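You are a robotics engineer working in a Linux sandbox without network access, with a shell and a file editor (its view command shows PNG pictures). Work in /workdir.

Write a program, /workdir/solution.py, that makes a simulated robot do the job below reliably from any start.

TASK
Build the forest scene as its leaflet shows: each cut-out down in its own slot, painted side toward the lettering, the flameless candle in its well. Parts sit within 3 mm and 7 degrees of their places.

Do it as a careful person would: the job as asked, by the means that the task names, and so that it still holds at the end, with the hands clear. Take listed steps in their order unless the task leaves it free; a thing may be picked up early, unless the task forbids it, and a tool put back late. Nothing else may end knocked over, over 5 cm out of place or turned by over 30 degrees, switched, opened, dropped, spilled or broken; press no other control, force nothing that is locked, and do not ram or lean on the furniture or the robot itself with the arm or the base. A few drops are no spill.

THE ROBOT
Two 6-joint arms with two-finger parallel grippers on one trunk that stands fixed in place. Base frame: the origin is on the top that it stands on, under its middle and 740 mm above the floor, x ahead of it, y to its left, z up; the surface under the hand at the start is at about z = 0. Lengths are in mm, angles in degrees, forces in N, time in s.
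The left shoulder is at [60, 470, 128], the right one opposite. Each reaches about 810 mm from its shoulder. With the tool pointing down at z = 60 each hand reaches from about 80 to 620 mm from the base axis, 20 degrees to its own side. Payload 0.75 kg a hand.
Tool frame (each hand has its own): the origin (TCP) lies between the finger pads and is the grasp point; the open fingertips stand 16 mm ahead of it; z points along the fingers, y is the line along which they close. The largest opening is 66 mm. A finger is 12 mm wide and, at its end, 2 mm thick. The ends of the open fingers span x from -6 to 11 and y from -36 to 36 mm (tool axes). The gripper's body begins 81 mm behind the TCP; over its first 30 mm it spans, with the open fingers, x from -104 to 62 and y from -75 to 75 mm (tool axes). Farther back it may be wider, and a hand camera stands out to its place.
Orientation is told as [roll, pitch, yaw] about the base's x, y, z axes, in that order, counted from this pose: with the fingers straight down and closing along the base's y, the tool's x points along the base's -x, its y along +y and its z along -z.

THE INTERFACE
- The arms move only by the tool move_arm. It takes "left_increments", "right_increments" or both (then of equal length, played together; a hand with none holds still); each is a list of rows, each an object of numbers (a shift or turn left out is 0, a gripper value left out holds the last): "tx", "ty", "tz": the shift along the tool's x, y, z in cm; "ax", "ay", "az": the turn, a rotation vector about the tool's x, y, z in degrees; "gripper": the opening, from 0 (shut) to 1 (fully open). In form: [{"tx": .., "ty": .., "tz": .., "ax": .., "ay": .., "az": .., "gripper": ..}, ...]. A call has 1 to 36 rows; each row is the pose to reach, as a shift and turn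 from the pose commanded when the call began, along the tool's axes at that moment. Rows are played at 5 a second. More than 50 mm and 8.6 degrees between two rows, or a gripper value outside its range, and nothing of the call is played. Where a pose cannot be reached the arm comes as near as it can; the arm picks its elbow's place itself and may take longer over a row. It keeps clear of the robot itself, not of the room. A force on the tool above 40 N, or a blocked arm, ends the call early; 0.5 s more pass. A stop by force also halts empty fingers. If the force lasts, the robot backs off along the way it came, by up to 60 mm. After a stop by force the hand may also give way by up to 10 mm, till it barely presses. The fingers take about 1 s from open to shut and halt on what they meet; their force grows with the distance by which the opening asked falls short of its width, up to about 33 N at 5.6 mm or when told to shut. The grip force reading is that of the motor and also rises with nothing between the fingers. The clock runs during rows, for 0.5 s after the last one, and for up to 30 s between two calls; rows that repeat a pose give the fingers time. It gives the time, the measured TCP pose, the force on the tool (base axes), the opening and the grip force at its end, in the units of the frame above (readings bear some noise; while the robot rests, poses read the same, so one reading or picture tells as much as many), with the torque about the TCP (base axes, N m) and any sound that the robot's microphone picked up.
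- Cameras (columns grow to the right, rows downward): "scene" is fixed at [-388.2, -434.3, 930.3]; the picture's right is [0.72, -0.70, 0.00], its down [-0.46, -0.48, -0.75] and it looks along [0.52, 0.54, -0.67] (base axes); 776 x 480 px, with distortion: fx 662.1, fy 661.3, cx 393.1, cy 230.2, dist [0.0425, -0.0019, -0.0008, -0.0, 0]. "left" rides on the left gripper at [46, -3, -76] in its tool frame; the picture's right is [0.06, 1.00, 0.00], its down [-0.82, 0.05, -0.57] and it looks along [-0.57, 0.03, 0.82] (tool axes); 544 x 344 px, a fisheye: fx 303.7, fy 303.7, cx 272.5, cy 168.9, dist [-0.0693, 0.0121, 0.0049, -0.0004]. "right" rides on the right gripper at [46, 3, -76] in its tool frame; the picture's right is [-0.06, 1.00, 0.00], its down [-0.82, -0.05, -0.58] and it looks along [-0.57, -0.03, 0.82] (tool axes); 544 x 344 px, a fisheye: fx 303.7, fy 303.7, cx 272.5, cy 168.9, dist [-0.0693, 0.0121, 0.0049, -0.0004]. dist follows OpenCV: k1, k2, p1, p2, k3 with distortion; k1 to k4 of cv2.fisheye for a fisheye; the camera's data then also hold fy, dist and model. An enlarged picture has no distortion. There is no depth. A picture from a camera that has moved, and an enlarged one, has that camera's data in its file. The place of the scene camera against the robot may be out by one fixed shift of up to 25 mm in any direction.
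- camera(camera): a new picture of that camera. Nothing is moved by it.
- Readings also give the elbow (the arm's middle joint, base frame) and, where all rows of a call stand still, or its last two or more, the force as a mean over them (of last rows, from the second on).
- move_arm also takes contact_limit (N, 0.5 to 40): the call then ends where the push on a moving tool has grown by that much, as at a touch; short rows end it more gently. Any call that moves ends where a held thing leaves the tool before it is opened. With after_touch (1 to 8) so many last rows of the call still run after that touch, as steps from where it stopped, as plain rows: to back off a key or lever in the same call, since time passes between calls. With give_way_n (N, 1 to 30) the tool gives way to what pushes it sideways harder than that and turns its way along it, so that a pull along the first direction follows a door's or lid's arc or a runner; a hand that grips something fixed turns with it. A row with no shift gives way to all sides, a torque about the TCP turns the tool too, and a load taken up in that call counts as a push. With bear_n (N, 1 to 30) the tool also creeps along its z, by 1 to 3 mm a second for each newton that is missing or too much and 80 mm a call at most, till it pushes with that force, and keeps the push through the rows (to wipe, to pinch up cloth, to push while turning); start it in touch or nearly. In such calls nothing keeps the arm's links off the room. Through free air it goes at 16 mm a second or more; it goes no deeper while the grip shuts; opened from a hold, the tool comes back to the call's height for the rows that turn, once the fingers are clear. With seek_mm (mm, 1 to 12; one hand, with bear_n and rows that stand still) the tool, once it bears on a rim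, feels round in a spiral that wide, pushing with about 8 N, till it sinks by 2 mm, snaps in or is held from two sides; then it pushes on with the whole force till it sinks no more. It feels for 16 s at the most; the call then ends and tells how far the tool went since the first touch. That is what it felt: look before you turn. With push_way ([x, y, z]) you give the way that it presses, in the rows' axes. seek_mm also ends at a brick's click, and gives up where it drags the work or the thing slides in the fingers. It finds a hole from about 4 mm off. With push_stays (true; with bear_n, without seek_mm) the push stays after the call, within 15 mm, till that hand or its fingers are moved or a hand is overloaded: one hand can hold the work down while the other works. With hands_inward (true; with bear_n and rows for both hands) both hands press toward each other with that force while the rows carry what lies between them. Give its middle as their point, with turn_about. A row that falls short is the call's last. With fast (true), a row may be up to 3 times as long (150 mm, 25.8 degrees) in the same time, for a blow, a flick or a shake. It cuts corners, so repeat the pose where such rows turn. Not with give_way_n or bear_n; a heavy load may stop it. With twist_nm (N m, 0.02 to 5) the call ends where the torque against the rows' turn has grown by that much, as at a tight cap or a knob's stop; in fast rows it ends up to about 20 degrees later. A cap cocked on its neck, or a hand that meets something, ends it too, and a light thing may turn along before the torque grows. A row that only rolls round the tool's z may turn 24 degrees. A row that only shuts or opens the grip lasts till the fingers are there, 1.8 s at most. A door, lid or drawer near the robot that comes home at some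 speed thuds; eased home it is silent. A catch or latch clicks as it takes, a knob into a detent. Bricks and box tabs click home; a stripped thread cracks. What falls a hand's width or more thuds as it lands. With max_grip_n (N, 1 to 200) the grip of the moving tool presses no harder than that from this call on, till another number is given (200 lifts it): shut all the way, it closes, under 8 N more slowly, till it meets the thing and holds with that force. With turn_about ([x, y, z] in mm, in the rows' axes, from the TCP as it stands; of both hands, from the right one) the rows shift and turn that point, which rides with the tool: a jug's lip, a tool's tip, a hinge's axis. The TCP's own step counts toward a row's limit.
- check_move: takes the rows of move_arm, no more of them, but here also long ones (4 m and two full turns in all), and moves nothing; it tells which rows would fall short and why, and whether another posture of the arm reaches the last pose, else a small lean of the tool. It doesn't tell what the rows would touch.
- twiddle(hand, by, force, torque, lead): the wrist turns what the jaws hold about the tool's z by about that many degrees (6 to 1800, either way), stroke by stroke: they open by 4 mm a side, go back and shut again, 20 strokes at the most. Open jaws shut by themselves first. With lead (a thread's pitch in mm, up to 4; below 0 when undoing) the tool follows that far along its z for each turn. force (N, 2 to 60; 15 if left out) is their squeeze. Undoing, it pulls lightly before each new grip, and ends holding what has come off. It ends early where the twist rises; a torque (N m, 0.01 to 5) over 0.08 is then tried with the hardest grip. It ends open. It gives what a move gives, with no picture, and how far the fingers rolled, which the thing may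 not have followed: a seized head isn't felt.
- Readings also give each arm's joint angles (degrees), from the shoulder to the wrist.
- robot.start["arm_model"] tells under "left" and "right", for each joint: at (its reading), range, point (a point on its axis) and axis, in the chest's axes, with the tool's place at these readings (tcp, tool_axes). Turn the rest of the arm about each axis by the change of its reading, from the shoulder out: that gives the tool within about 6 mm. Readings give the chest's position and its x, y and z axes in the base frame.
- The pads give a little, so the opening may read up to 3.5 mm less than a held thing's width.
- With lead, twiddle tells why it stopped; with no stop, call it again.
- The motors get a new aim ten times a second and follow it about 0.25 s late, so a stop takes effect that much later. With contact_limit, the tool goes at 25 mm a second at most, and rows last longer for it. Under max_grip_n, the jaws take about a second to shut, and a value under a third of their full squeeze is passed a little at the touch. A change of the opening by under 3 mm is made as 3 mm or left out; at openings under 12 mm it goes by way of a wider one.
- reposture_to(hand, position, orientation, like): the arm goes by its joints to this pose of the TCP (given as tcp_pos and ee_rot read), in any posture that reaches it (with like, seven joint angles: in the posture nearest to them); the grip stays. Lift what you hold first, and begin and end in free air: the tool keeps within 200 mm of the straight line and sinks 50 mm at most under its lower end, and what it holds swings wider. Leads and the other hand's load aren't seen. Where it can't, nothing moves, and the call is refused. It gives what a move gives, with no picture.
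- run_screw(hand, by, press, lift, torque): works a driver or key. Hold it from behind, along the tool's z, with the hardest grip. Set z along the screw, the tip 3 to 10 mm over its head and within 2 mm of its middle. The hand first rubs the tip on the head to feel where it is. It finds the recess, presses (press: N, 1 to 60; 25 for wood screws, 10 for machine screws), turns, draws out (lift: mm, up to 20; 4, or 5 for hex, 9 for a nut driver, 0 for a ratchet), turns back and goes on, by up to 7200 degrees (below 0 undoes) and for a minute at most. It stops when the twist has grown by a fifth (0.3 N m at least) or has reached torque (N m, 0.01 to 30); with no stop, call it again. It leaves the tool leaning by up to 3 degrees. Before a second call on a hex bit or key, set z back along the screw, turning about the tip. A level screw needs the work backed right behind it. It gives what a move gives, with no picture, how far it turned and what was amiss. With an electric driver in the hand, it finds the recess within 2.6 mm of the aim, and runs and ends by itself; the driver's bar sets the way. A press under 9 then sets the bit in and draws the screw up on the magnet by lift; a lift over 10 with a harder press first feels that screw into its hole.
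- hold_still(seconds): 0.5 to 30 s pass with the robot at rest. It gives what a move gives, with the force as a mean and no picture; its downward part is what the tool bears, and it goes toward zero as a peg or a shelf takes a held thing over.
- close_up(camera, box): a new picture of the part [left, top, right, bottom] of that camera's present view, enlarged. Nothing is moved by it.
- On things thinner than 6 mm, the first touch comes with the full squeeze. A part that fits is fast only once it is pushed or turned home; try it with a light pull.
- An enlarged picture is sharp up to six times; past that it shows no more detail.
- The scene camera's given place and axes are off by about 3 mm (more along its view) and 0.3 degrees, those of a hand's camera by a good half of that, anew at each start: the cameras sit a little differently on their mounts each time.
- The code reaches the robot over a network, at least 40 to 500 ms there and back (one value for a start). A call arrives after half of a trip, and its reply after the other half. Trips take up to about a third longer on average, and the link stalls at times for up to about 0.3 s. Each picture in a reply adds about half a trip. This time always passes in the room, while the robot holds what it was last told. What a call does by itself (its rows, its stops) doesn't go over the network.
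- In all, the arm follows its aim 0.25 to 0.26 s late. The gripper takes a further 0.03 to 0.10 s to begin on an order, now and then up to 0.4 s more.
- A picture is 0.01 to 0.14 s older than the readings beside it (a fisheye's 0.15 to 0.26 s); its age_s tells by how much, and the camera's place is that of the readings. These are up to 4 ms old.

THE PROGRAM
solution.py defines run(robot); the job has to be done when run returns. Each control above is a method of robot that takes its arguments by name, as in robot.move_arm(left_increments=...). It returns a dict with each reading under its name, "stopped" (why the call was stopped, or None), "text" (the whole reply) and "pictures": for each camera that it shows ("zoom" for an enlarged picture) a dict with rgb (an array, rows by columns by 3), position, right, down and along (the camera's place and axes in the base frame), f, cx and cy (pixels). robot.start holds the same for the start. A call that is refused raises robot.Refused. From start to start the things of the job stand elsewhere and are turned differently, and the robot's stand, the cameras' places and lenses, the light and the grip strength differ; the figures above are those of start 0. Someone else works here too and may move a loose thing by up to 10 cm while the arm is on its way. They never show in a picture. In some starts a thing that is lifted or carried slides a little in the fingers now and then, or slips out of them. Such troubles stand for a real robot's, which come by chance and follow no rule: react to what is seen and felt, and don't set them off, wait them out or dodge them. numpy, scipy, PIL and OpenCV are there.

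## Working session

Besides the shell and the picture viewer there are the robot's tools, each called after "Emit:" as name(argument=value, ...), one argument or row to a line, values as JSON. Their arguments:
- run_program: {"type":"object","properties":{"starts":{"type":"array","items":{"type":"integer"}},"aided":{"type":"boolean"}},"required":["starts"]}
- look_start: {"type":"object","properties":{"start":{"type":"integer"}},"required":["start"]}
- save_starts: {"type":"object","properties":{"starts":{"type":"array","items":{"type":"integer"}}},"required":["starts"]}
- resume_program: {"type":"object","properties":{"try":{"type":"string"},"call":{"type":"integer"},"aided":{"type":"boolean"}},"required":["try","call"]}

Start 0 reads:
time_s: 0.0
left_tcp_pos: [279.8, 361.4, 285.5]
left_ee_rot: [0.3, 0.3, 0.0]
left_ft_force: [0.1, 0.1, -0.6]
left_moment: [-0.01, -0.04, 0.0]
left_width: 66.0
left_grip_force: 0.0
left_joint angles: [26.3, -20.3, 0.0, 99.7, -0.1, 101.0, 26.3]
left_elbow: [17.1, 491.8, 430.1]
right_tcp_pos: [290.3, 2.4, 218.8]
right_ee_rot: [-0.8, 0.4, 0.1]
right_ft_force: [-0.5, -1.3, -0.5]
right_moment: [-0.02, -0.03, -0.02]
right_width: 66.0
right_grip_force: 0.0
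right_joint angles: [64.0, 44.5, 0.0, 22.2, 0.1, 114.1, 63.9]
right_elbow: [171.1, -242.9, 299.9]
chest position: [0.2, -0.1, 127.8]
chest axes: [[1.0, -0.0002, 0.0], [0.0002, 1.0, 0.0], [0.0, 0.0, 1.0]]
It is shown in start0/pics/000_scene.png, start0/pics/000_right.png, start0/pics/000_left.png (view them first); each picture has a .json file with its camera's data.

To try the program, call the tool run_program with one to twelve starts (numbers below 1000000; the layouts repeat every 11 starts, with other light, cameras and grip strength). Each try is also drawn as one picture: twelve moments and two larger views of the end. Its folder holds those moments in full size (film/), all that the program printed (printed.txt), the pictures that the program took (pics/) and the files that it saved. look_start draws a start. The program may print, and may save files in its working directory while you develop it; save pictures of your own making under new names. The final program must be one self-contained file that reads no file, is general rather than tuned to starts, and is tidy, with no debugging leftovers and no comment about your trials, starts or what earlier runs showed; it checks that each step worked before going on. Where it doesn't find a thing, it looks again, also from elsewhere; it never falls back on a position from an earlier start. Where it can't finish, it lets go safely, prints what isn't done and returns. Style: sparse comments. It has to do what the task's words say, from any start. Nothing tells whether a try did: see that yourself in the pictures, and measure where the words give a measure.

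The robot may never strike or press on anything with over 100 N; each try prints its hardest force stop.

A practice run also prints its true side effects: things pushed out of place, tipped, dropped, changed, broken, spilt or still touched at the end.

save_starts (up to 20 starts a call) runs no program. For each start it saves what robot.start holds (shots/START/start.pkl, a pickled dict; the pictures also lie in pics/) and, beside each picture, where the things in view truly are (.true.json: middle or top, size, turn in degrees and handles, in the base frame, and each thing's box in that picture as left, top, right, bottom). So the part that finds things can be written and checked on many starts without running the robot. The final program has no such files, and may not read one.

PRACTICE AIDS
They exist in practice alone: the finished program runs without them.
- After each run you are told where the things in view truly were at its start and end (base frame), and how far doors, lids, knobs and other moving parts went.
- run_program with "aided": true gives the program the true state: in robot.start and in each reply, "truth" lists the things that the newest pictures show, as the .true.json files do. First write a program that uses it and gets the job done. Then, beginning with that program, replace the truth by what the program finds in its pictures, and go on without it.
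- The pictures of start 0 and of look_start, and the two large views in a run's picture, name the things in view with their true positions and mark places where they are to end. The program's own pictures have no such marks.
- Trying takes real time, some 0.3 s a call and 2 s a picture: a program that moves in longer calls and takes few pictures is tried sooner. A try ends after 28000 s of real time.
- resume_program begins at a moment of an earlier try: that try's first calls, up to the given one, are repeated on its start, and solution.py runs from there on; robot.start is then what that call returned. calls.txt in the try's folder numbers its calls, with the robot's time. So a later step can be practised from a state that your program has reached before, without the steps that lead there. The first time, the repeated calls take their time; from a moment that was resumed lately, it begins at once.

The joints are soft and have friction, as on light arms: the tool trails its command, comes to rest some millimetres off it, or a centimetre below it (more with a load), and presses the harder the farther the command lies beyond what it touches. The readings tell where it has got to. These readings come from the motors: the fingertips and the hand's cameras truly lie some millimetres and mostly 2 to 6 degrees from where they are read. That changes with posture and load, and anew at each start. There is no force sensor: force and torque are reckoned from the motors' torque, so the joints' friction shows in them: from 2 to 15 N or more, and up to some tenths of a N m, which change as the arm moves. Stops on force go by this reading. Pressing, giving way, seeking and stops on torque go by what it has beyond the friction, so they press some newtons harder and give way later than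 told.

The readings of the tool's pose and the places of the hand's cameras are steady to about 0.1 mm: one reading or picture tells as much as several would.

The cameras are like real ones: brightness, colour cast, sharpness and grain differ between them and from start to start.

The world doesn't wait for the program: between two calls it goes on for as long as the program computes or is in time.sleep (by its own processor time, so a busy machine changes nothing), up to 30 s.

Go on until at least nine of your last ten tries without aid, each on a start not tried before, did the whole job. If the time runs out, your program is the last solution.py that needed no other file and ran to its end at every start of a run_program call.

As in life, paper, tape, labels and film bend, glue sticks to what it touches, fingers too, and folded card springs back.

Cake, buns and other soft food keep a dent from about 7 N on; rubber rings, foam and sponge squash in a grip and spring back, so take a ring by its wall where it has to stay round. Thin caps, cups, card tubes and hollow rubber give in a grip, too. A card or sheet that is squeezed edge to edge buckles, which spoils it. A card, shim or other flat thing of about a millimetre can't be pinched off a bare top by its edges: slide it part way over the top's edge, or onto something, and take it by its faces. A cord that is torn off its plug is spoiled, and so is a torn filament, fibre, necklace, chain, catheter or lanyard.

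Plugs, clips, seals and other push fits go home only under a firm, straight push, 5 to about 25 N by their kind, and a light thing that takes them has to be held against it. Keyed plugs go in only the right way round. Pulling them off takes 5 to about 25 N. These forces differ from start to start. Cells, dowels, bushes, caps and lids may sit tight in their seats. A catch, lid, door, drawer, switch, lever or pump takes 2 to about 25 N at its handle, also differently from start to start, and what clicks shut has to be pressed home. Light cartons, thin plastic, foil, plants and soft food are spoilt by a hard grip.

```bash
cd /workdir; ls -laR . | head -50; cat start0/pics/*.json; nproc; free -g; python3 -c "import cv2, scipy, numpy; print(cv2.__version__, scipy.__version__, numpy.__version__)"; pip list 2>/dev/null
```

```text
.:
total 16
drwxr-xr-x  4 agent agent 4096 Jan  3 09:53 .
drwxr-xr-x 22 root  root  4096 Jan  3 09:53 ..
drwxr-xr-x  2 agent agent 4096 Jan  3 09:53 pics
drwxr-xr-x  3 agent agent 4096 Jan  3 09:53 start0

./pics:
total 8
drwxr-xr-x 2 agent agent 4096 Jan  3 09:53 .
drwxr-xr-x 4 agent agent 4096 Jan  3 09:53 ..

./start0:
total 12
drwxr-xr-x 3 agent agent 4096 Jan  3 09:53 .
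drwxr-xr-x 4 agent agent 4096 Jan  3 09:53 ..
drwxr-xr-x 2 agent agent 4096 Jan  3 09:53 pics

./start0/pics:
total 1200
drwxr-xr-x 2 agent agent   4096 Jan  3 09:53 .
drwxr-xr-x 3 agent agent   4096 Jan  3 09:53 ..
-rw-r--r-- 1 agent agent    272 Jan  1  1970 000_left.json
-rw-r--r-- 1 agent agent 304564 Jan  1  1970 000_left.png
-rw-r--r-- 1 agent agent    271 Jan  1  1970 000_right.json
-rw-r--r-- 1 agent agent 292049 Jan  1  1970 000_right.png
-rw-r--r-- 1 agent agent    273 Jan  1  1970 000_scene.json
-rw-r--r-- 1 agent agent 604747 Jan  1  1970 000_scene.png
{"position": [233.4, 357.8, 362.5], "right": [-0.0617, 0.9981, 0.0047], "down": [0.8195, 0.0479, 0.5711], "along": [0.5697, 0.0391, -0.8209], "f": 303.7, "cx": 272.5, "cy": 168.9, "fy": 303.7, "dist": [-0.0693, 0.0121, 0.0049, -0.0004], "model": "fisheye", "age_s": 0.238}{"position": [243.4, 5.7, 295.5], "right": [0.0572, 0.9983, -0.0142], "down": [0.8205, -0.039, 0.5704], "along": [0.5688, -0.0443, -0.8213], "f": 303.7, "cx": 272.5, "cy": 168.9, "fy": 303.7, "dist": [-0.0693, 0.0121, 0.0049, -0.0004], "model": "fisheye", "age_s": 0.203}{"position": [-388.2, -434.3, 930.3], "right": [0.7169, -0.6972, 0.0], "down": [-0.4641, -0.4771, -0.7463], "along": [0.5204, 0.535, -0.6656], "f": 662.1, "cx": 393.1, "cy": 230.2, "fy": 661.3, "dist": [0.0425, -0.0019, -0.0008, -0.0, 0], "model": "radial", "age_s": 0.109}2
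               total        used        free      shared  buff/cache   available
Mem:               3           0           3           0           0           3
Swap:              0           0           0
4.12.0 1.16.1 2.3.5
```

View /workdir/start0/pics/000_scene.png

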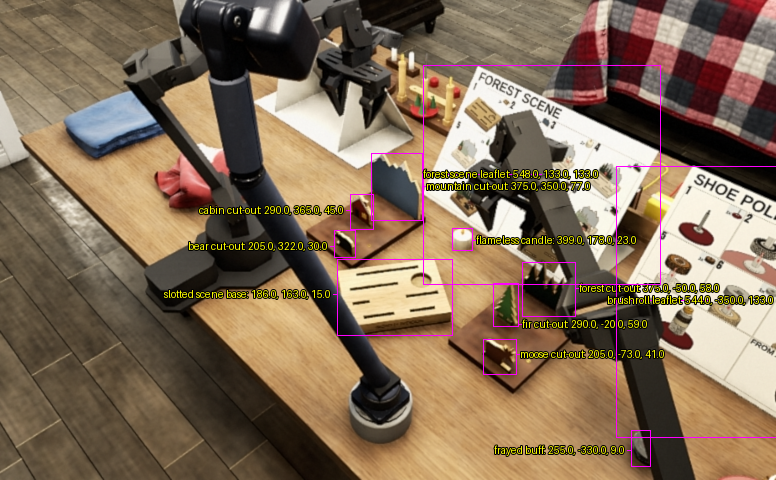

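View /workdir/start0/pics/000_right.png

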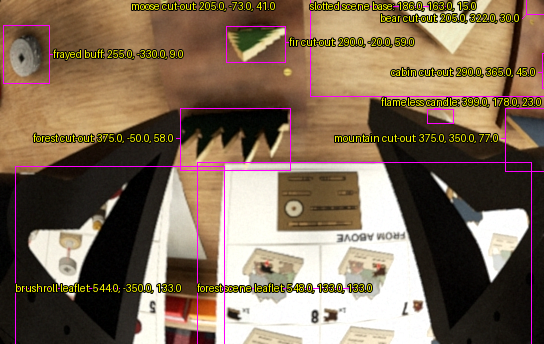

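View /workdir/start0/pics/000_left.png

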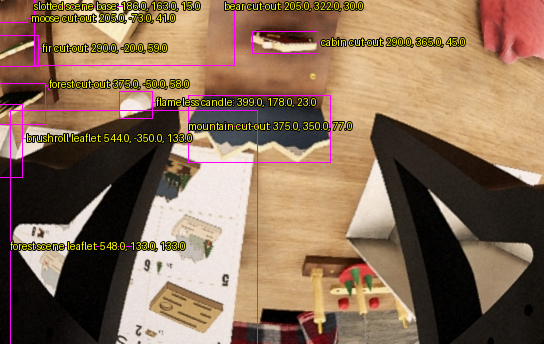

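Emit:
save_starts(
  starts=[0,1,2,3,4,5,6,7,8,9,10,11,12,13,14,15,16,17,18,19],
)

```text
shots/0: start.pkl, pics/000_scene.true.json, pics/000_right.true.json, pics/000_left.true.json
shots/1: start.pkl, pics/000_scene.true.json, pics/000_right.true.json, pics/000_left.true.json
shots/2: start.pkl, pics/000_scene.true.json, pics/000_right.true.json, pics/000_left.true.json
shots/3: start.pkl, pics/000_scene.true.json, pics/000_right.true.json, pics/000_left.true.json
shots/4: start.pkl, pics/000_scene.true.json, pics/000_right.true.json, pics/000_left.true.json
shots/5: start.pkl, pics/000_scene.true.json, pics/000_right.true.json, pics/000_left.true.json
shots/6: start.pkl, pics/000_scene.true.json, pics/000_right.true.json, pics/000_left.true.json
shots/7: start.pkl, pics/000_scene.true.json, pics/000_right.true.json, pics/000_left.true.json
shots/8: start.pkl, pics/000_scene.true.json, pics/000_right.true.json, pics/000_left.true.json
shots/9: start.pkl, pics/000_scene.true.json, pics/000_right.true.json, pics/000_left.true.json
shots/10: start.pkl, pics/000_scene.true.json, pics/000_right.true.json, pics/000_left.true.json
shots/11: start.pkl, pics/000_scene.true.json, pics/000_right.true.json, pics/000_left.true.json
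shots/12: start.pkl, pics/000_scene.true.json, pics/000_right.true.json, pics/000_left.true.json
shots/13: start.pkl, pics/000_scene.true.json, pics/000_right.true.json, pics/000_left.true.json
shots/14: start.pkl, pics/000_scene.true.json, pics/000_right.true.json, pics/000_left.true.json
shots/15: start.pkl, pics/000_scene.true.json, pics/000_right.true.json, pics/000_left.true.json
shots/16: start.pkl, pics/000_scene.true.json, pics/000_right.true.json, pics/000_left.true.json
shots/17: start.pkl, pics/000_scene.true.json, pics/000_right.true.json, pics/000_left.true.json
shots/18: start.pkl, pics/000_scene.true.json, pics/000_right.true.json, pics/000_left.true.json
shots/19: start.pkl, pics/000_scene.true.json, pics/000_right.true.json, pics/000_left.true.json
```

```bash
cd /workdir; ls -R shots/0; cat shots/0/pics/000_scene.true.json; echo; python3 -c "
import pickle
s=pickle.load(open('shots/0/start.pkl','rb'))
for k,v in s.items():
    if k=='pictures':
        for c,p in v.items(): print(c,{a:(b if a!='rgb' else b.shape) for a,b in p.items()})
    else: print(k,':',v)
"
```

```text
shots/0:
pics
start.pkl

shots/0/pics:
000_left.json
000_left.png
000_left.true.json
000_right.json
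000_right.png
000_right.true.json
000_scene.json
000_scene.png
000_scene.true.json
{"time_s": 0.0, "things": [{"name": "slotted scene base", "centre": [186.0, 163.0, 15.0], "size": [190.0, 140.0, 30.0], "yaw": -34.0, "tilt": 0, "foot_top_z": [0.0, 30.0], "box": [337, 259, 452, 335]}, {"name": "mountain cut-out", "centre": [375.0, 350.0, 77.0], "size": [144.0, 6.0, 142.0], "yaw": -90.0, "tilt": 0, "foot_top_z": [6.0, 148.0], "box": [371, 153, 422, 220]}, {"name": "forest cut-out", "centre": [375.0, -50.0, 58.0], "size": [108.0, 6.0, 104.0], "yaw": -90.0, "tilt": 0, "foot_top_z": [6.0, 110.0], "box": [522, 262, 575, 316]}, {"name": "fir cut-out", "centre": [290.0, -20.0, 59.0], "size": [50.0, 6.0, 106.0], "yaw": -90.0, "tilt": 0, "foot_top_z": [6.0, 112.0], "box": [493, 283, 518, 326]}, {"name": "cabin cut-out", "centre": [290.0, 365.0, 45.0], "size": [66.0, 6.0, 78.0], "yaw": -90.0, "tilt": 0, "foot_top_z": [6.0, 84.0], "box": [350, 194, 373, 229]}, {"name": "moose cut-out", "centre": [205.0, -73.0, 41.0], "size": [59.0, 6.0, 69.0], "yaw": -90.0, "tilt": 0, "foot_top_z": [6.0, 75.0], "box": [483, 339, 516, 374]}, {"name": "bear cut-out", "centre": [205.0, 322.0, 30.0], "size": [56.0, 6.0, 48.0], "yaw": -90.0, "tilt": 0, "foot_top_z": [6.0, 54.0], "box": [334, 230, 355, 257]}, {"name": "flameless candle", "centre": [399.0, 178.0, 23.0], "size": [38.0, 38.0, 46.0], "yaw": -154.0, "tilt": 0, "foot_top_z": [0.0, 46.0], "box": [452, 228, 472, 250]}, {"name": "forest scene leaflet", "centre": [548.0, 133.0, 133.0], "size": [420.0, 193.0, 265.0], "yaw": -92.0, "tilt": 0, "foot_top_z": [0.0, 265.0], "box": [423, 65, 660, 284]}, {"name": "frayed buff", "centre": [255.0, -330.0, 9.0], "size": [53.0, 53.0, 18.0], "yaw": -70.0, "tilt": 0, "foot_top_z": [0.0, 18.0], "box": [631, 430,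 650, 466]}, {"name": "brushroll leaflet", "centre": [544.0, -350.0, 133.0], "size": [420.0, 193.0, 265.0], "yaw": -90.0, "tilt": 0, "foot_top_z": [0.0, 265.0], "box": [616, 166, 805, 437]}]}
stopped : None
text : time_s: 0.0
left_tcp_pos: [279.8, 361.4, 285.5]
left_ee_rot: [0.3, 0.3, 0.0]
left_ft_force: [0.1, 0.1, -0.6]
left_moment: [-0.01, -0.04, 0.0]
left_width: 66.0
left_grip_force: 0.0
left_joint angles: [26.3, -20.3, 0.0, 99.7, -0.1, 101.0, 26.3]
left_elbow: [17.1, 491.8, 430.1]
right_tcp_pos: [290.3, 2.4, 218.8]
right_ee_rot: [-0.8, 0.4, 0.1]
right_ft_force: [-0.5, -1.3, -0.5]
right_moment: [-0.02, -0.03, -0.02]
right_width: 66.0
right_grip_force: 0.0
right_joint angles: [64.0, 44.5, 0.0, 22.2, 0.1, 114.1, 63.9]
right_elbow: [171.1, -242.9, 299.9]
chest position: [0.2, -0.1, 127.8]
chest axes: [[1.0, -0.0002, 0.0], [0.0002, 1.0, 0.0], [0.0, 0.0, 1.0]]
time_s : 0.0
left_tcp_pos : [279.8, 361.4, 285.5]
left_ee_rot : [0.3, 0.3, 0.0]
left_ft_force : [0.1, 0.1, -0.6]
left_moment : [-0.01, -0.04, 0.0]
left_width : 66.0
left_grip_force : 0.0
left_joint angles : [26.3, -20.3, 0.0, 99.7, -0.1, 101.0, 26.3]
left_elbow : [17.1, 491.8, 430.1]
right_tcp_pos : [290.3, 2.4, 218.8]
right_ee_rot : [-0.8, 0.4, 0.1]
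right_ft_force : [-0.5, -1.3, -0.5]
right_moment : [-0.02, -0.03, -0.02]
right_width : 66.0
right_grip_force : 0.0
right_joint angles : [64.0, 44.5, 0.0, 22.2, 0.1, 114.1, 63.9]
right_elbow : [171.1, -242.9, 299.9]
chest position : [0.2, -0.1, 127.8]
chest axes : [[1.0, -0.0002, 0.0], [0.0002, 1.0, 0.0], [0.0, 0.0, 1.0]]
scene {'position': array([-388.2, -434.3,  930.3]), 'right': array([ 0.7169, -0.6972,  0.    ]), 'down': array([-0.4641, -0.4771, -0.7463]), 'along': array([ 0.5204,  0.535 , -0.6656]), 'f': 662.1, 'cx': 393.1, 'cy': 230.2, 'fy': 661.3, 'dist': array([ 0.0425, -0.0019, -0.0008, -0.    ,  0.    ]), 'model': 'radial', 'age_s': 0.109, 'rgb': (480, 776, 3)}
right {'position': array([243.4,   5.7, 295.5]), 'right': array([ 0.0572,  0.9983, -0.0142]), 'down': array([ 0.8205, -0.039 ,  0.5704]), 'along': array([ 0.5688, -0.0443, -0.8213]), 'f': 303.7, 'cx': 272.5, 'cy': 168.9, 'fy': 303.7, 'dist': array([-0.0693,  0.0121,  0.0049, -0.0004]), 'model': 'fisheye', 'age_s': 0.203, 'rgb': (344, 544, 3)}
left {'position': array([233.4, 357.8, 362.5]), 'right': array([-0.0617,  0.9981,  0.0047]), 'down': array([0.8195, 0.0479, 0.5711]), 'along': array([ 0.5697,  0.0391, -0.8209]), 'f': 303.7, 'cx': 272.5, 'cy': 168.9, 'fy': 303.7, 'dist': array([-0.0693,  0.0121,  0.0049, -0.0004]), 'model': 'fisheye', 'age_s': 0.238, 'rgb': (344, 544, 3)}
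arm_model : {'left': {'at': [26.35, -20.35, 0.01, 99.75, -0.1, 101.04, 26.32], 'range': [[-175.0, 175.0], [-104.0, 70.0], [0.0, 0.0], [2.0, 178.0], [-175.0, 175.0], [-105.0, 126.0], [-175.0, 175.0]], 'point': [[60.0, 470.0, -48.0], [60.0, 470.0, 0.0], [60.0, 470.0, 0.0], [16.6, 491.5, 302.0], [192.7, 404.3, 338.8], [280.8, 360.6, 357.2], [280.2, 361.2, 252.4]], 'axis': [[0.0, 0.0, -1.0], [0.4438, 0.8961, 0.0], [0.0, 0.0, 0.0], [0.4438, 0.8961, 0.0], [-0.8809, 0.4362, -0.1839], [0.4435, 0.8963, 0.0018], [0.0061, -0.005, 1.0]], 'slides': [False, False, False, False, False, False, False], 'tcp': [279.7, 361.6, 157.4], 'tool_axes': [[-1.0, -0.0006, 0.0053], [-0.0006, 1.0, 0.005], [-0.0053, 0.005, -1.0]]}, 'right': {'at': [64.01, 44.54, 0.0, 22.2, 0.05, 114.14, 63.92], 'range': [[-175.0, 175.0], [-104.0, 70.0], [0.0, 0.0], [2.0, 178.0], [-175.0, 175.0], [-105.0, 126.0], [-175.0, 175.0]], 'point': [[60.0, -470.0, -48.0], [60.0, -470.0, 0.0], [60.0, -470.0, 0.0], [170.8, -242.7, 172.1], [251.3, -77.5, 251.1], [291.6, 5.0, 290.6], [290.8, 3.6, 185.8]], 'axis': [[0.0, 0.0, 1.0], [-0.8989, 0.4382, 0.0], [0.0, 0.0, 0.0], [-0.8989, 0.4382, 0.0], [0.4026, 0.8258, 0.3949], [-0.8991, 0.4378, 0.0009], [-0.0075, -0.0134, -0.9999]], 'slides': [False, False, False, False, False, False, False], 'tcp': [290.1, 2.4, 90.8], 'tool_axes': [[-1.0, -0.0011, 0.0067], [-0.0012, 0.9999, -0.0134], [-0.0067, -0.0134, -0.9999]]}}
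```

```bash
cd /workdir; python3 -c "
import json
for s in range(20):
    t=json.load(open(f'shots/{s}/pics/000_scene.true.json'))
    print('---',s)
    for x in t['things']:
        print('  ',x['name'],x['centre'],x['size'],x['yaw'])
" | head -150
python3 -c "
from PIL import Image
import numpy as np
ims=[np.array(Image.open(f'shots/{s}/pics/000_scene.png').convert('RGB')) for s in range(12)]
for k in range(3):
    a=ims[4*k:4*k+4]
    Image.fromarray(np.vstack([np.hstack(a[:2]),np.hstack(a[2:])])).save(f'/tmp/m{k}.png')
"
```

```text
--- 0
   slotted scene base [186.0, 163.0, 15.0] [190.0, 140.0, 30.0] -34.0
   mountain cut-out [375.0, 350.0, 77.0] [144.0, 6.0, 142.0] -90.0
   forest cut-out [375.0, -50.0, 58.0] [108.0, 6.0, 104.0] -90.0
   fir cut-out [290.0, -20.0, 59.0] [50.0, 6.0, 106.0] -90.0
   cabin cut-out [290.0, 365.0, 45.0] [66.0, 6.0, 78.0] -90.0
   moose cut-out [205.0, -73.0, 41.0] [59.0, 6.0, 69.0] -90.0
   bear cut-out [205.0, 322.0, 30.0] [56.0, 6.0, 48.0] -90.0
   flameless candle [399.0, 178.0, 23.0] [38.0, 38.0, 46.0] -154.0
   forest scene leaflet [548.0, 133.0, 133.0] [420.0, 193.0, 265.0] -92.0
   frayed buff [255.0, -330.0, 9.0] [53.0, 53.0, 18.0] -70.0
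   brushroll leaflet [544.0, -350.0, 133.0] [420.0, 193.0, 265.0] -90.0
--- 1
   slotted scene base [115.0, 198.0, 15.0] [190.0, 140.0, 30.0] 147.0
   mountain cut-out [375.0, 400.0, 77.0] [144.0, 6.0, 142.0] -90.0
   forest cut-out [375.0, 0.0, 58.0] [108.0, 6.0, 104.0] -90.0
   fir cut-out [290.0, 30.0, 59.0] [50.0, 6.0, 106.0] -90.0
   cabin cut-out [290.0, 415.0, 45.0] [66.0, 6.0, 78.0] -90.0
   moose cut-out [205.0, -23.0, 41.0] [59.0, 6.0, 69.0] -90.0
   bear cut-out [205.0, 372.0, 30.0] [56.0, 6.0, 48.0] -90.0
   flameless candle [287.0, 220.0, 23.0] [38.0, 38.0, 46.0] 167.0
   forest scene leaflet [541.0, 288.0, 133.0] [420.0, 193.0, 265.0] -91.0
   frayed buff [255.0, -280.0, 9.0] [53.0, 53.0, 18.0] -70.0
   brushroll leaflet [544.0, -300.0, 133.0] [420.0, 193.0, 265.0] -90.0
   carousel post [690.0, 533.0, 80.0] [20.0, 20.0, 149.0] 90.0
--- 2
   slotted scene base [169.0, 214.0, 15.0] [190.0, 140.0, 30.0] -179.0
   mountain cut-out [375.0, 400.0, 77.0] [144.0, 6.0, 142.0] -90.0
   forest cut-out [375.0, 0.0, 58.0] [108.0, 6.0, 104.0] -90.0
   fir cut-out [290.0, 30.0, 59.0] [50.0, 6.0, 106.0] -90.0
   cabin cut-out [290.0, 415.0, 45.0] [66.0, 6.0, 78.0] -90.0
   moose cut-out [205.0, -22.0, 41.0] [59.0, 6.0, 69.0] -90.0
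   bear cut-out [205.0, 372.0, 30.0] [56.0, 6.0, 48.0] -90.0
   flameless candle [356.0, 262.0, 23.0] [38.0, 38.0, 46.0] 31.0
   brass thumb nut [250.0, -440.0, 124.0] [34.0, 34.0, 19.0] -60.0
   clamping flange [250.0, -440.0, 109.0] [41.0, 41.0, 12.0] -90.0
   tan bristle ring [250.0, -440.0, 94.0] [53.0, 53.0, 18.0] -90.0
   buff [250.0, -440.0, 76.0] [53.0, 53.0, 18.0] -90.0
   black bristle ring [250.0, -440.0, 58.0] [53.0, 53.0, 18.0] -90.0
   black bristle ring [250.0, -440.0, 40.0] [53.0, 53.0, 18.0] -90.0
   brushroll stand [250.0, -440.0, 65.0] [144.0, 144.0, 130.0] -90.0
   brushroll leaflet [544.0, -300.0, 133.0] [420.0, 193.0, 265.0] -90.0
--- 3
   slotted scene base [130.0, 184.0, 15.0] [190.0, 140.0, 30.0] 105.0
   mountain cut-out [375.0, 400.0, 77.0] [144.0, 6.0, 142.0] -90.0
   forest cut-out [375.0, 0.0, 58.0] [108.0, 6.0, 104.0] -90.0
   fir cut-out [290.0, 30.0, 59.0] [50.0, 6.0, 106.0] -90.0
   cabin cut-out [290.0, 415.0, 45.0] [66.0, 6.0, 78.0] -90.0
   moose cut-out [205.0, -22.0, 41.0] [59.0, 6.0, 69.0] -90.0
   bear cut-out [205.0, 372.0, 30.0] [56.0, 6.0, 48.0] -90.0
   flameless candle [329.0, 216.0, 23.0] [38.0, 38.0, 46.0] 168.0
   brass thumb nut [250.0, -440.0, 124.0] [34.0, 34.0, 19.0] -62.0
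   clamping flange [250.0, -440.0, 109.0] [41.0, 41.0, 12.0] -90.0
   tan bristle ring [250.0, -440.0, 94.0] [53.0, 53.0, 18.0] -90.0
   buff [250.0, -440.0, 76.0] [53.0, 53.0, 18.0] -90.0
   black bristle ring [250.0, -440.0, 58.0] [53.0, 53.0, 18.0] -90.0
   black bristle ring [250.0, -440.0, 40.0] [53.0, 53.0, 18.0] -90.0
   brushroll stand [250.0, -440.0, 65.0] [144.0, 144.0, 130.0] -90.0
   brushroll leaflet [544.0, -300.0, 133.0] [420.0, 193.0, 265.0] -90.0
--- 4
   slotted scene base [177.0, 212.0, 15.0] [190.0, 140.0, 30.0] -38.0
   mountain cut-out [375.0, 400.0, 77.0] [144.0, 6.0, 142.0] -90.0
   forest cut-out [375.0, 0.0, 58.0] [108.0, 6.0, 104.0] -90.0
   fir cut-out [290.0, 30.0, 59.0] [50.0, 6.0, 106.0] -90.0
   cabin cut-out [290.0, 415.0, 45.0] [66.0, 6.0, 78.0] -90.0
   moose cut-out [205.0, -22.0, 41.0] [59.0, 6.0, 69.0] -90.0
   bear cut-out [205.0, 372.0, 30.0] [56.0, 6.0, 48.0] -90.0
   flameless candle [347.0, 166.0, 23.0] [38.0, 38.0, 46.0] -108.0
   brass thumb nut [250.0, -441.0, 124.0] [34.0, 34.0, 19.0] -69.0
   clamping flange [250.0, -441.0, 109.0] [41.0, 41.0, 12.0] -90.0
   tan bristle ring [250.0, -440.0, 94.0] [53.0, 53.0, 18.0] -90.0
   buff [250.0, -440.0, 76.0] [53.0, 53.0, 18.0] -90.0
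   black bristle ring [250.0, -441.0, 58.0] [53.0, 53.0, 18.0] -90.0
   black bristle ring [250.0, -441.0, 40.0] [53.0, 53.0, 18.0] -90.0
   brushroll stand [250.0, -441.0, 65.0] [144.0, 144.0, 130.0] -90.0
   brushroll leaflet [544.0, -300.0, 133.0] [420.0, 193.0, 265.0] -90.0
--- 5
   slotted scene base [98.0, 176.0, 15.0] [190.0, 140.0, 30.0] -50.0
   mountain cut-out [375.0, 400.0, 77.0] [144.0, 6.0, 142.0] -90.0
   forest cut-out [375.0, 0.0, 58.0] [108.0, 6.0, 104.0] -90.0
   fir cut-out [290.0, 30.0, 59.0] [50.0, 6.0, 106.0] -90.0
   cabin cut-out [290.0, 415.0, 45.0] [66.0, 6.0, 78.0] -90.0
   moose cut-out [205.0, -22.0, 41.0] [59.0, 6.0, 69.0] -90.0
   bear cut-out [205.0, 372.0, 30.0] [56.0, 6.0, 48.0] -90.0
   flameless candle [336.0, 173.0, 23.0] [38.0, 38.0, 46.0] -159.0
   brass thumb nut [250.0, -440.0, 124.0] [34.0, 34.0, 19.0] -66.0
   clamping flange [250.0, -441.0, 109.0] [41.0, 41.0, 12.0] -90.0
   tan bristle ring [250.0, -441.0, 94.0] [53.0, 53.0, 18.0] -90.0
   buff [250.0, -441.0, 76.0] [53.0, 53.0, 18.0] -90.0
   black bristle ring [250.0, -441.0, 58.0] [53.0, 53.0, 18.0] -90.0
   black bristle ring [250.0, -441.0, 40.0] [53.0, 53.0, 18.0] -90.0
   brushroll stand [250.0, -440.0, 65.0] [144.0, 144.0, 130.0] -90.0
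   brushroll leaflet [544.0, -300.0, 133.0] [420.0, 193.0, 265.0] -90.0
--- 6
   slotted scene base [136.0, 209.0, 15.0] [190.0, 140.0, 30.0] -50.0
   mountain cut-out [375.0, 400.0, 77.0] [144.0, 6.0, 142.0] -90.0
   forest cut-out [375.0, 0.0, 58.0] [108.0, 6.0, 104.0] -90.0
   fir cut-out [290.0, 30.0, 59.0] [50.0, 6.0, 106.0] -90.0
   cabin cut-out [290.0, 415.0, 45.0] [66.0, 6.0, 78.0] -90.0
   moose cut-out [205.0, -22.0, 41.0] [59.0, 6.0, 69.0] -90.0
   bear cut-out [205.0, 372.0, 30.0] [56.0, 6.0, 48.0] -90.0
   flameless candle [139.0, -16.0, 23.0] [38.0, 38.0, 46.0] 10.0
   forest scene leaflet [536.0, 268.0, 133.0] [420.0, 193.0, 265.0] -97.0
   frayed buff [255.0, -280.0, 9.0] [53.0, 53.0, 18.0] -70.0
   brushroll leaflet [544.0, -300.0, 133.0] [420.0, 193.0, 265.0] -90.0
--- 7
   slotted scene base [204.0, 203.0, 15.0] [190.0, 140.0, 30.0] -53.0
   mountain cut-out [375.0, 400.0, 77.0] [144.0, 6.0, 142.0] -90.0
   forest cut-out [375.0, 0.0, 58.0] [108.0, 6.0, 104.0] -90.0
   fir cut-out [290.0, 30.0, 59.0] [50.0, 6.0, 106.0] -90.0
   cabin cut-out [290.0, 415.0, 45.0] [66.0, 6.0, 78.0] -90.0
   moose cut-out [205.0, -22.0, 41.0] [59.0, 6.0, 69.0] -90.0
   bear cut-out [205.0, 372.0, 30.0] [56.0, 6.0, 48.0] -90.0
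   flameless candle [369.0, 129.0, 23.0] [38.0, 38.0, 46.0] 76.0
   brass thumb nut [250.0, -441.0, 124.0] [34.0, 34.0, 19.0] -64.0
   clamping flange [250.0, -440.0, 109.0] [41.0, 41.0, 12.0] -90.0
   tan bristle ring [250.0, -440.0, 94.0] [53.0, 53.0, 18.0] -90.0
   buff [250.0, -440.0, 76.0] [53.0, 53.0, 18.0] -90.0
   black bristle ring [250.0, -440.0, 58.0] [53.0, 53.0, 18.0] -90.0
   black bristle ring [250.0, -440.0, 40.0] [53.0, 53.0, 18.0] -90.0
   brushroll stand [250.0, -441.0, 65.0] [144.0, 144.0, 130.0] -90.0
   brushroll leaflet [544.0, -300.0, 133.0] [420.0, 193.0, 265.0] -90.0
--- 8
   slotted scene base [199.0, 203.0, 15.0] [190.0, 140.0, 30.0] 150.0
   mountain cut-out [375.0, 400.0, 77.0] [144.0, 6.0, 142.0] -90.0
   forest cut-out [375.0, 0.0, 58.0] [108.0, 6.0, 104.0] -90.0
   fir cut-out [290.0, 30.0, 59.0] [50.0, 6.0, 106.0] -90.0
   cabin cut-out [290.0, 415.0, 45.0] [66.0, 6.0, 78.0] -90.0
   moose cut-out [205.0, -22.0, 41.0] [59.0, 6.0, 69.0] -90.0
   bear cut-out [205.0, 372.0, 30.0] [56.0, 6.0, 48.0] -90.0
   flameless candle [147.0, 31.0, 23.0] [38.0, 38.0, 46.0] 138.0
   brass thumb nut [250.0, -440.0, 124.0] [34.0, 34.0, 19.0] -64.0
   clamping flange [250.0, -441.0, 109.0] [41.0, 41.0, 12.0] -90.0
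   tan bristle ring [250.0, -441.0, 94.0] [53.0, 53.0, 18.0] -90.0
   buff [250.0, -440.0, 76.0] [53.0, 53.0, 18.0] -90.0
   black bristle ring [250.0, -441.0, 58.0] [53.0, 53.0, 18.0] -90.0
   black bristle ring [250.0, -441.0, 40.0] [53.0, 53.0, 18.0] -90.0
   brushroll stand [250.0, -440.0, 65.0] [144.0, 144.0, 130.0] -90.0
   brushroll leaflet [544.0, -300.0, 133.0] [420.0, 193.0, 265.0] -90.0
--- 9
   slotted scene base [145.0, 150.0, 15.0] [190.0, 140.0, 30.0] 81.0
   mountain cut-out [375.0, 350.0, 77.0] [144.0, 6.0, 142.0] -90.0
   forest cut-out [375.0, -50.0, 58.0] [108.0, 6.0, 104.0] -90.0
   fir cut-out [290.0, -20.0, 59.0] [50.0, 6.0, 106.0] -90.0
   cabin cut-out [290.0, 365.0, 45.0] [66.0, 6.0, 78.0] -90.0
   moose cut-out [205.0, -72.0, 41.0] [59.0, 6.0, 69.0] -90.0
   bear cut-out [205.0, 322.0, 30.0] [56.0, 6.0, 48.0] -90.0
   flameless candle [150.0, 326.0, 23.0] [38.0, 38.0, 46.0] 110.0
   brass thumb nut [250.0, -490.0, 124.0] [34.0, 34.0, 19.0] -70.0
   clamping flange [250.0, -490.0, 109.0] [41.0, 41.0, 12.0] -90.0Traceback (most recent call last):
  File "<string>", line 7, in <module>
    print('  ',x['name'],x['centre'],x['size'],x['yaw'])
                                     ~^^^^^^^^
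KeyError: 'size'
```

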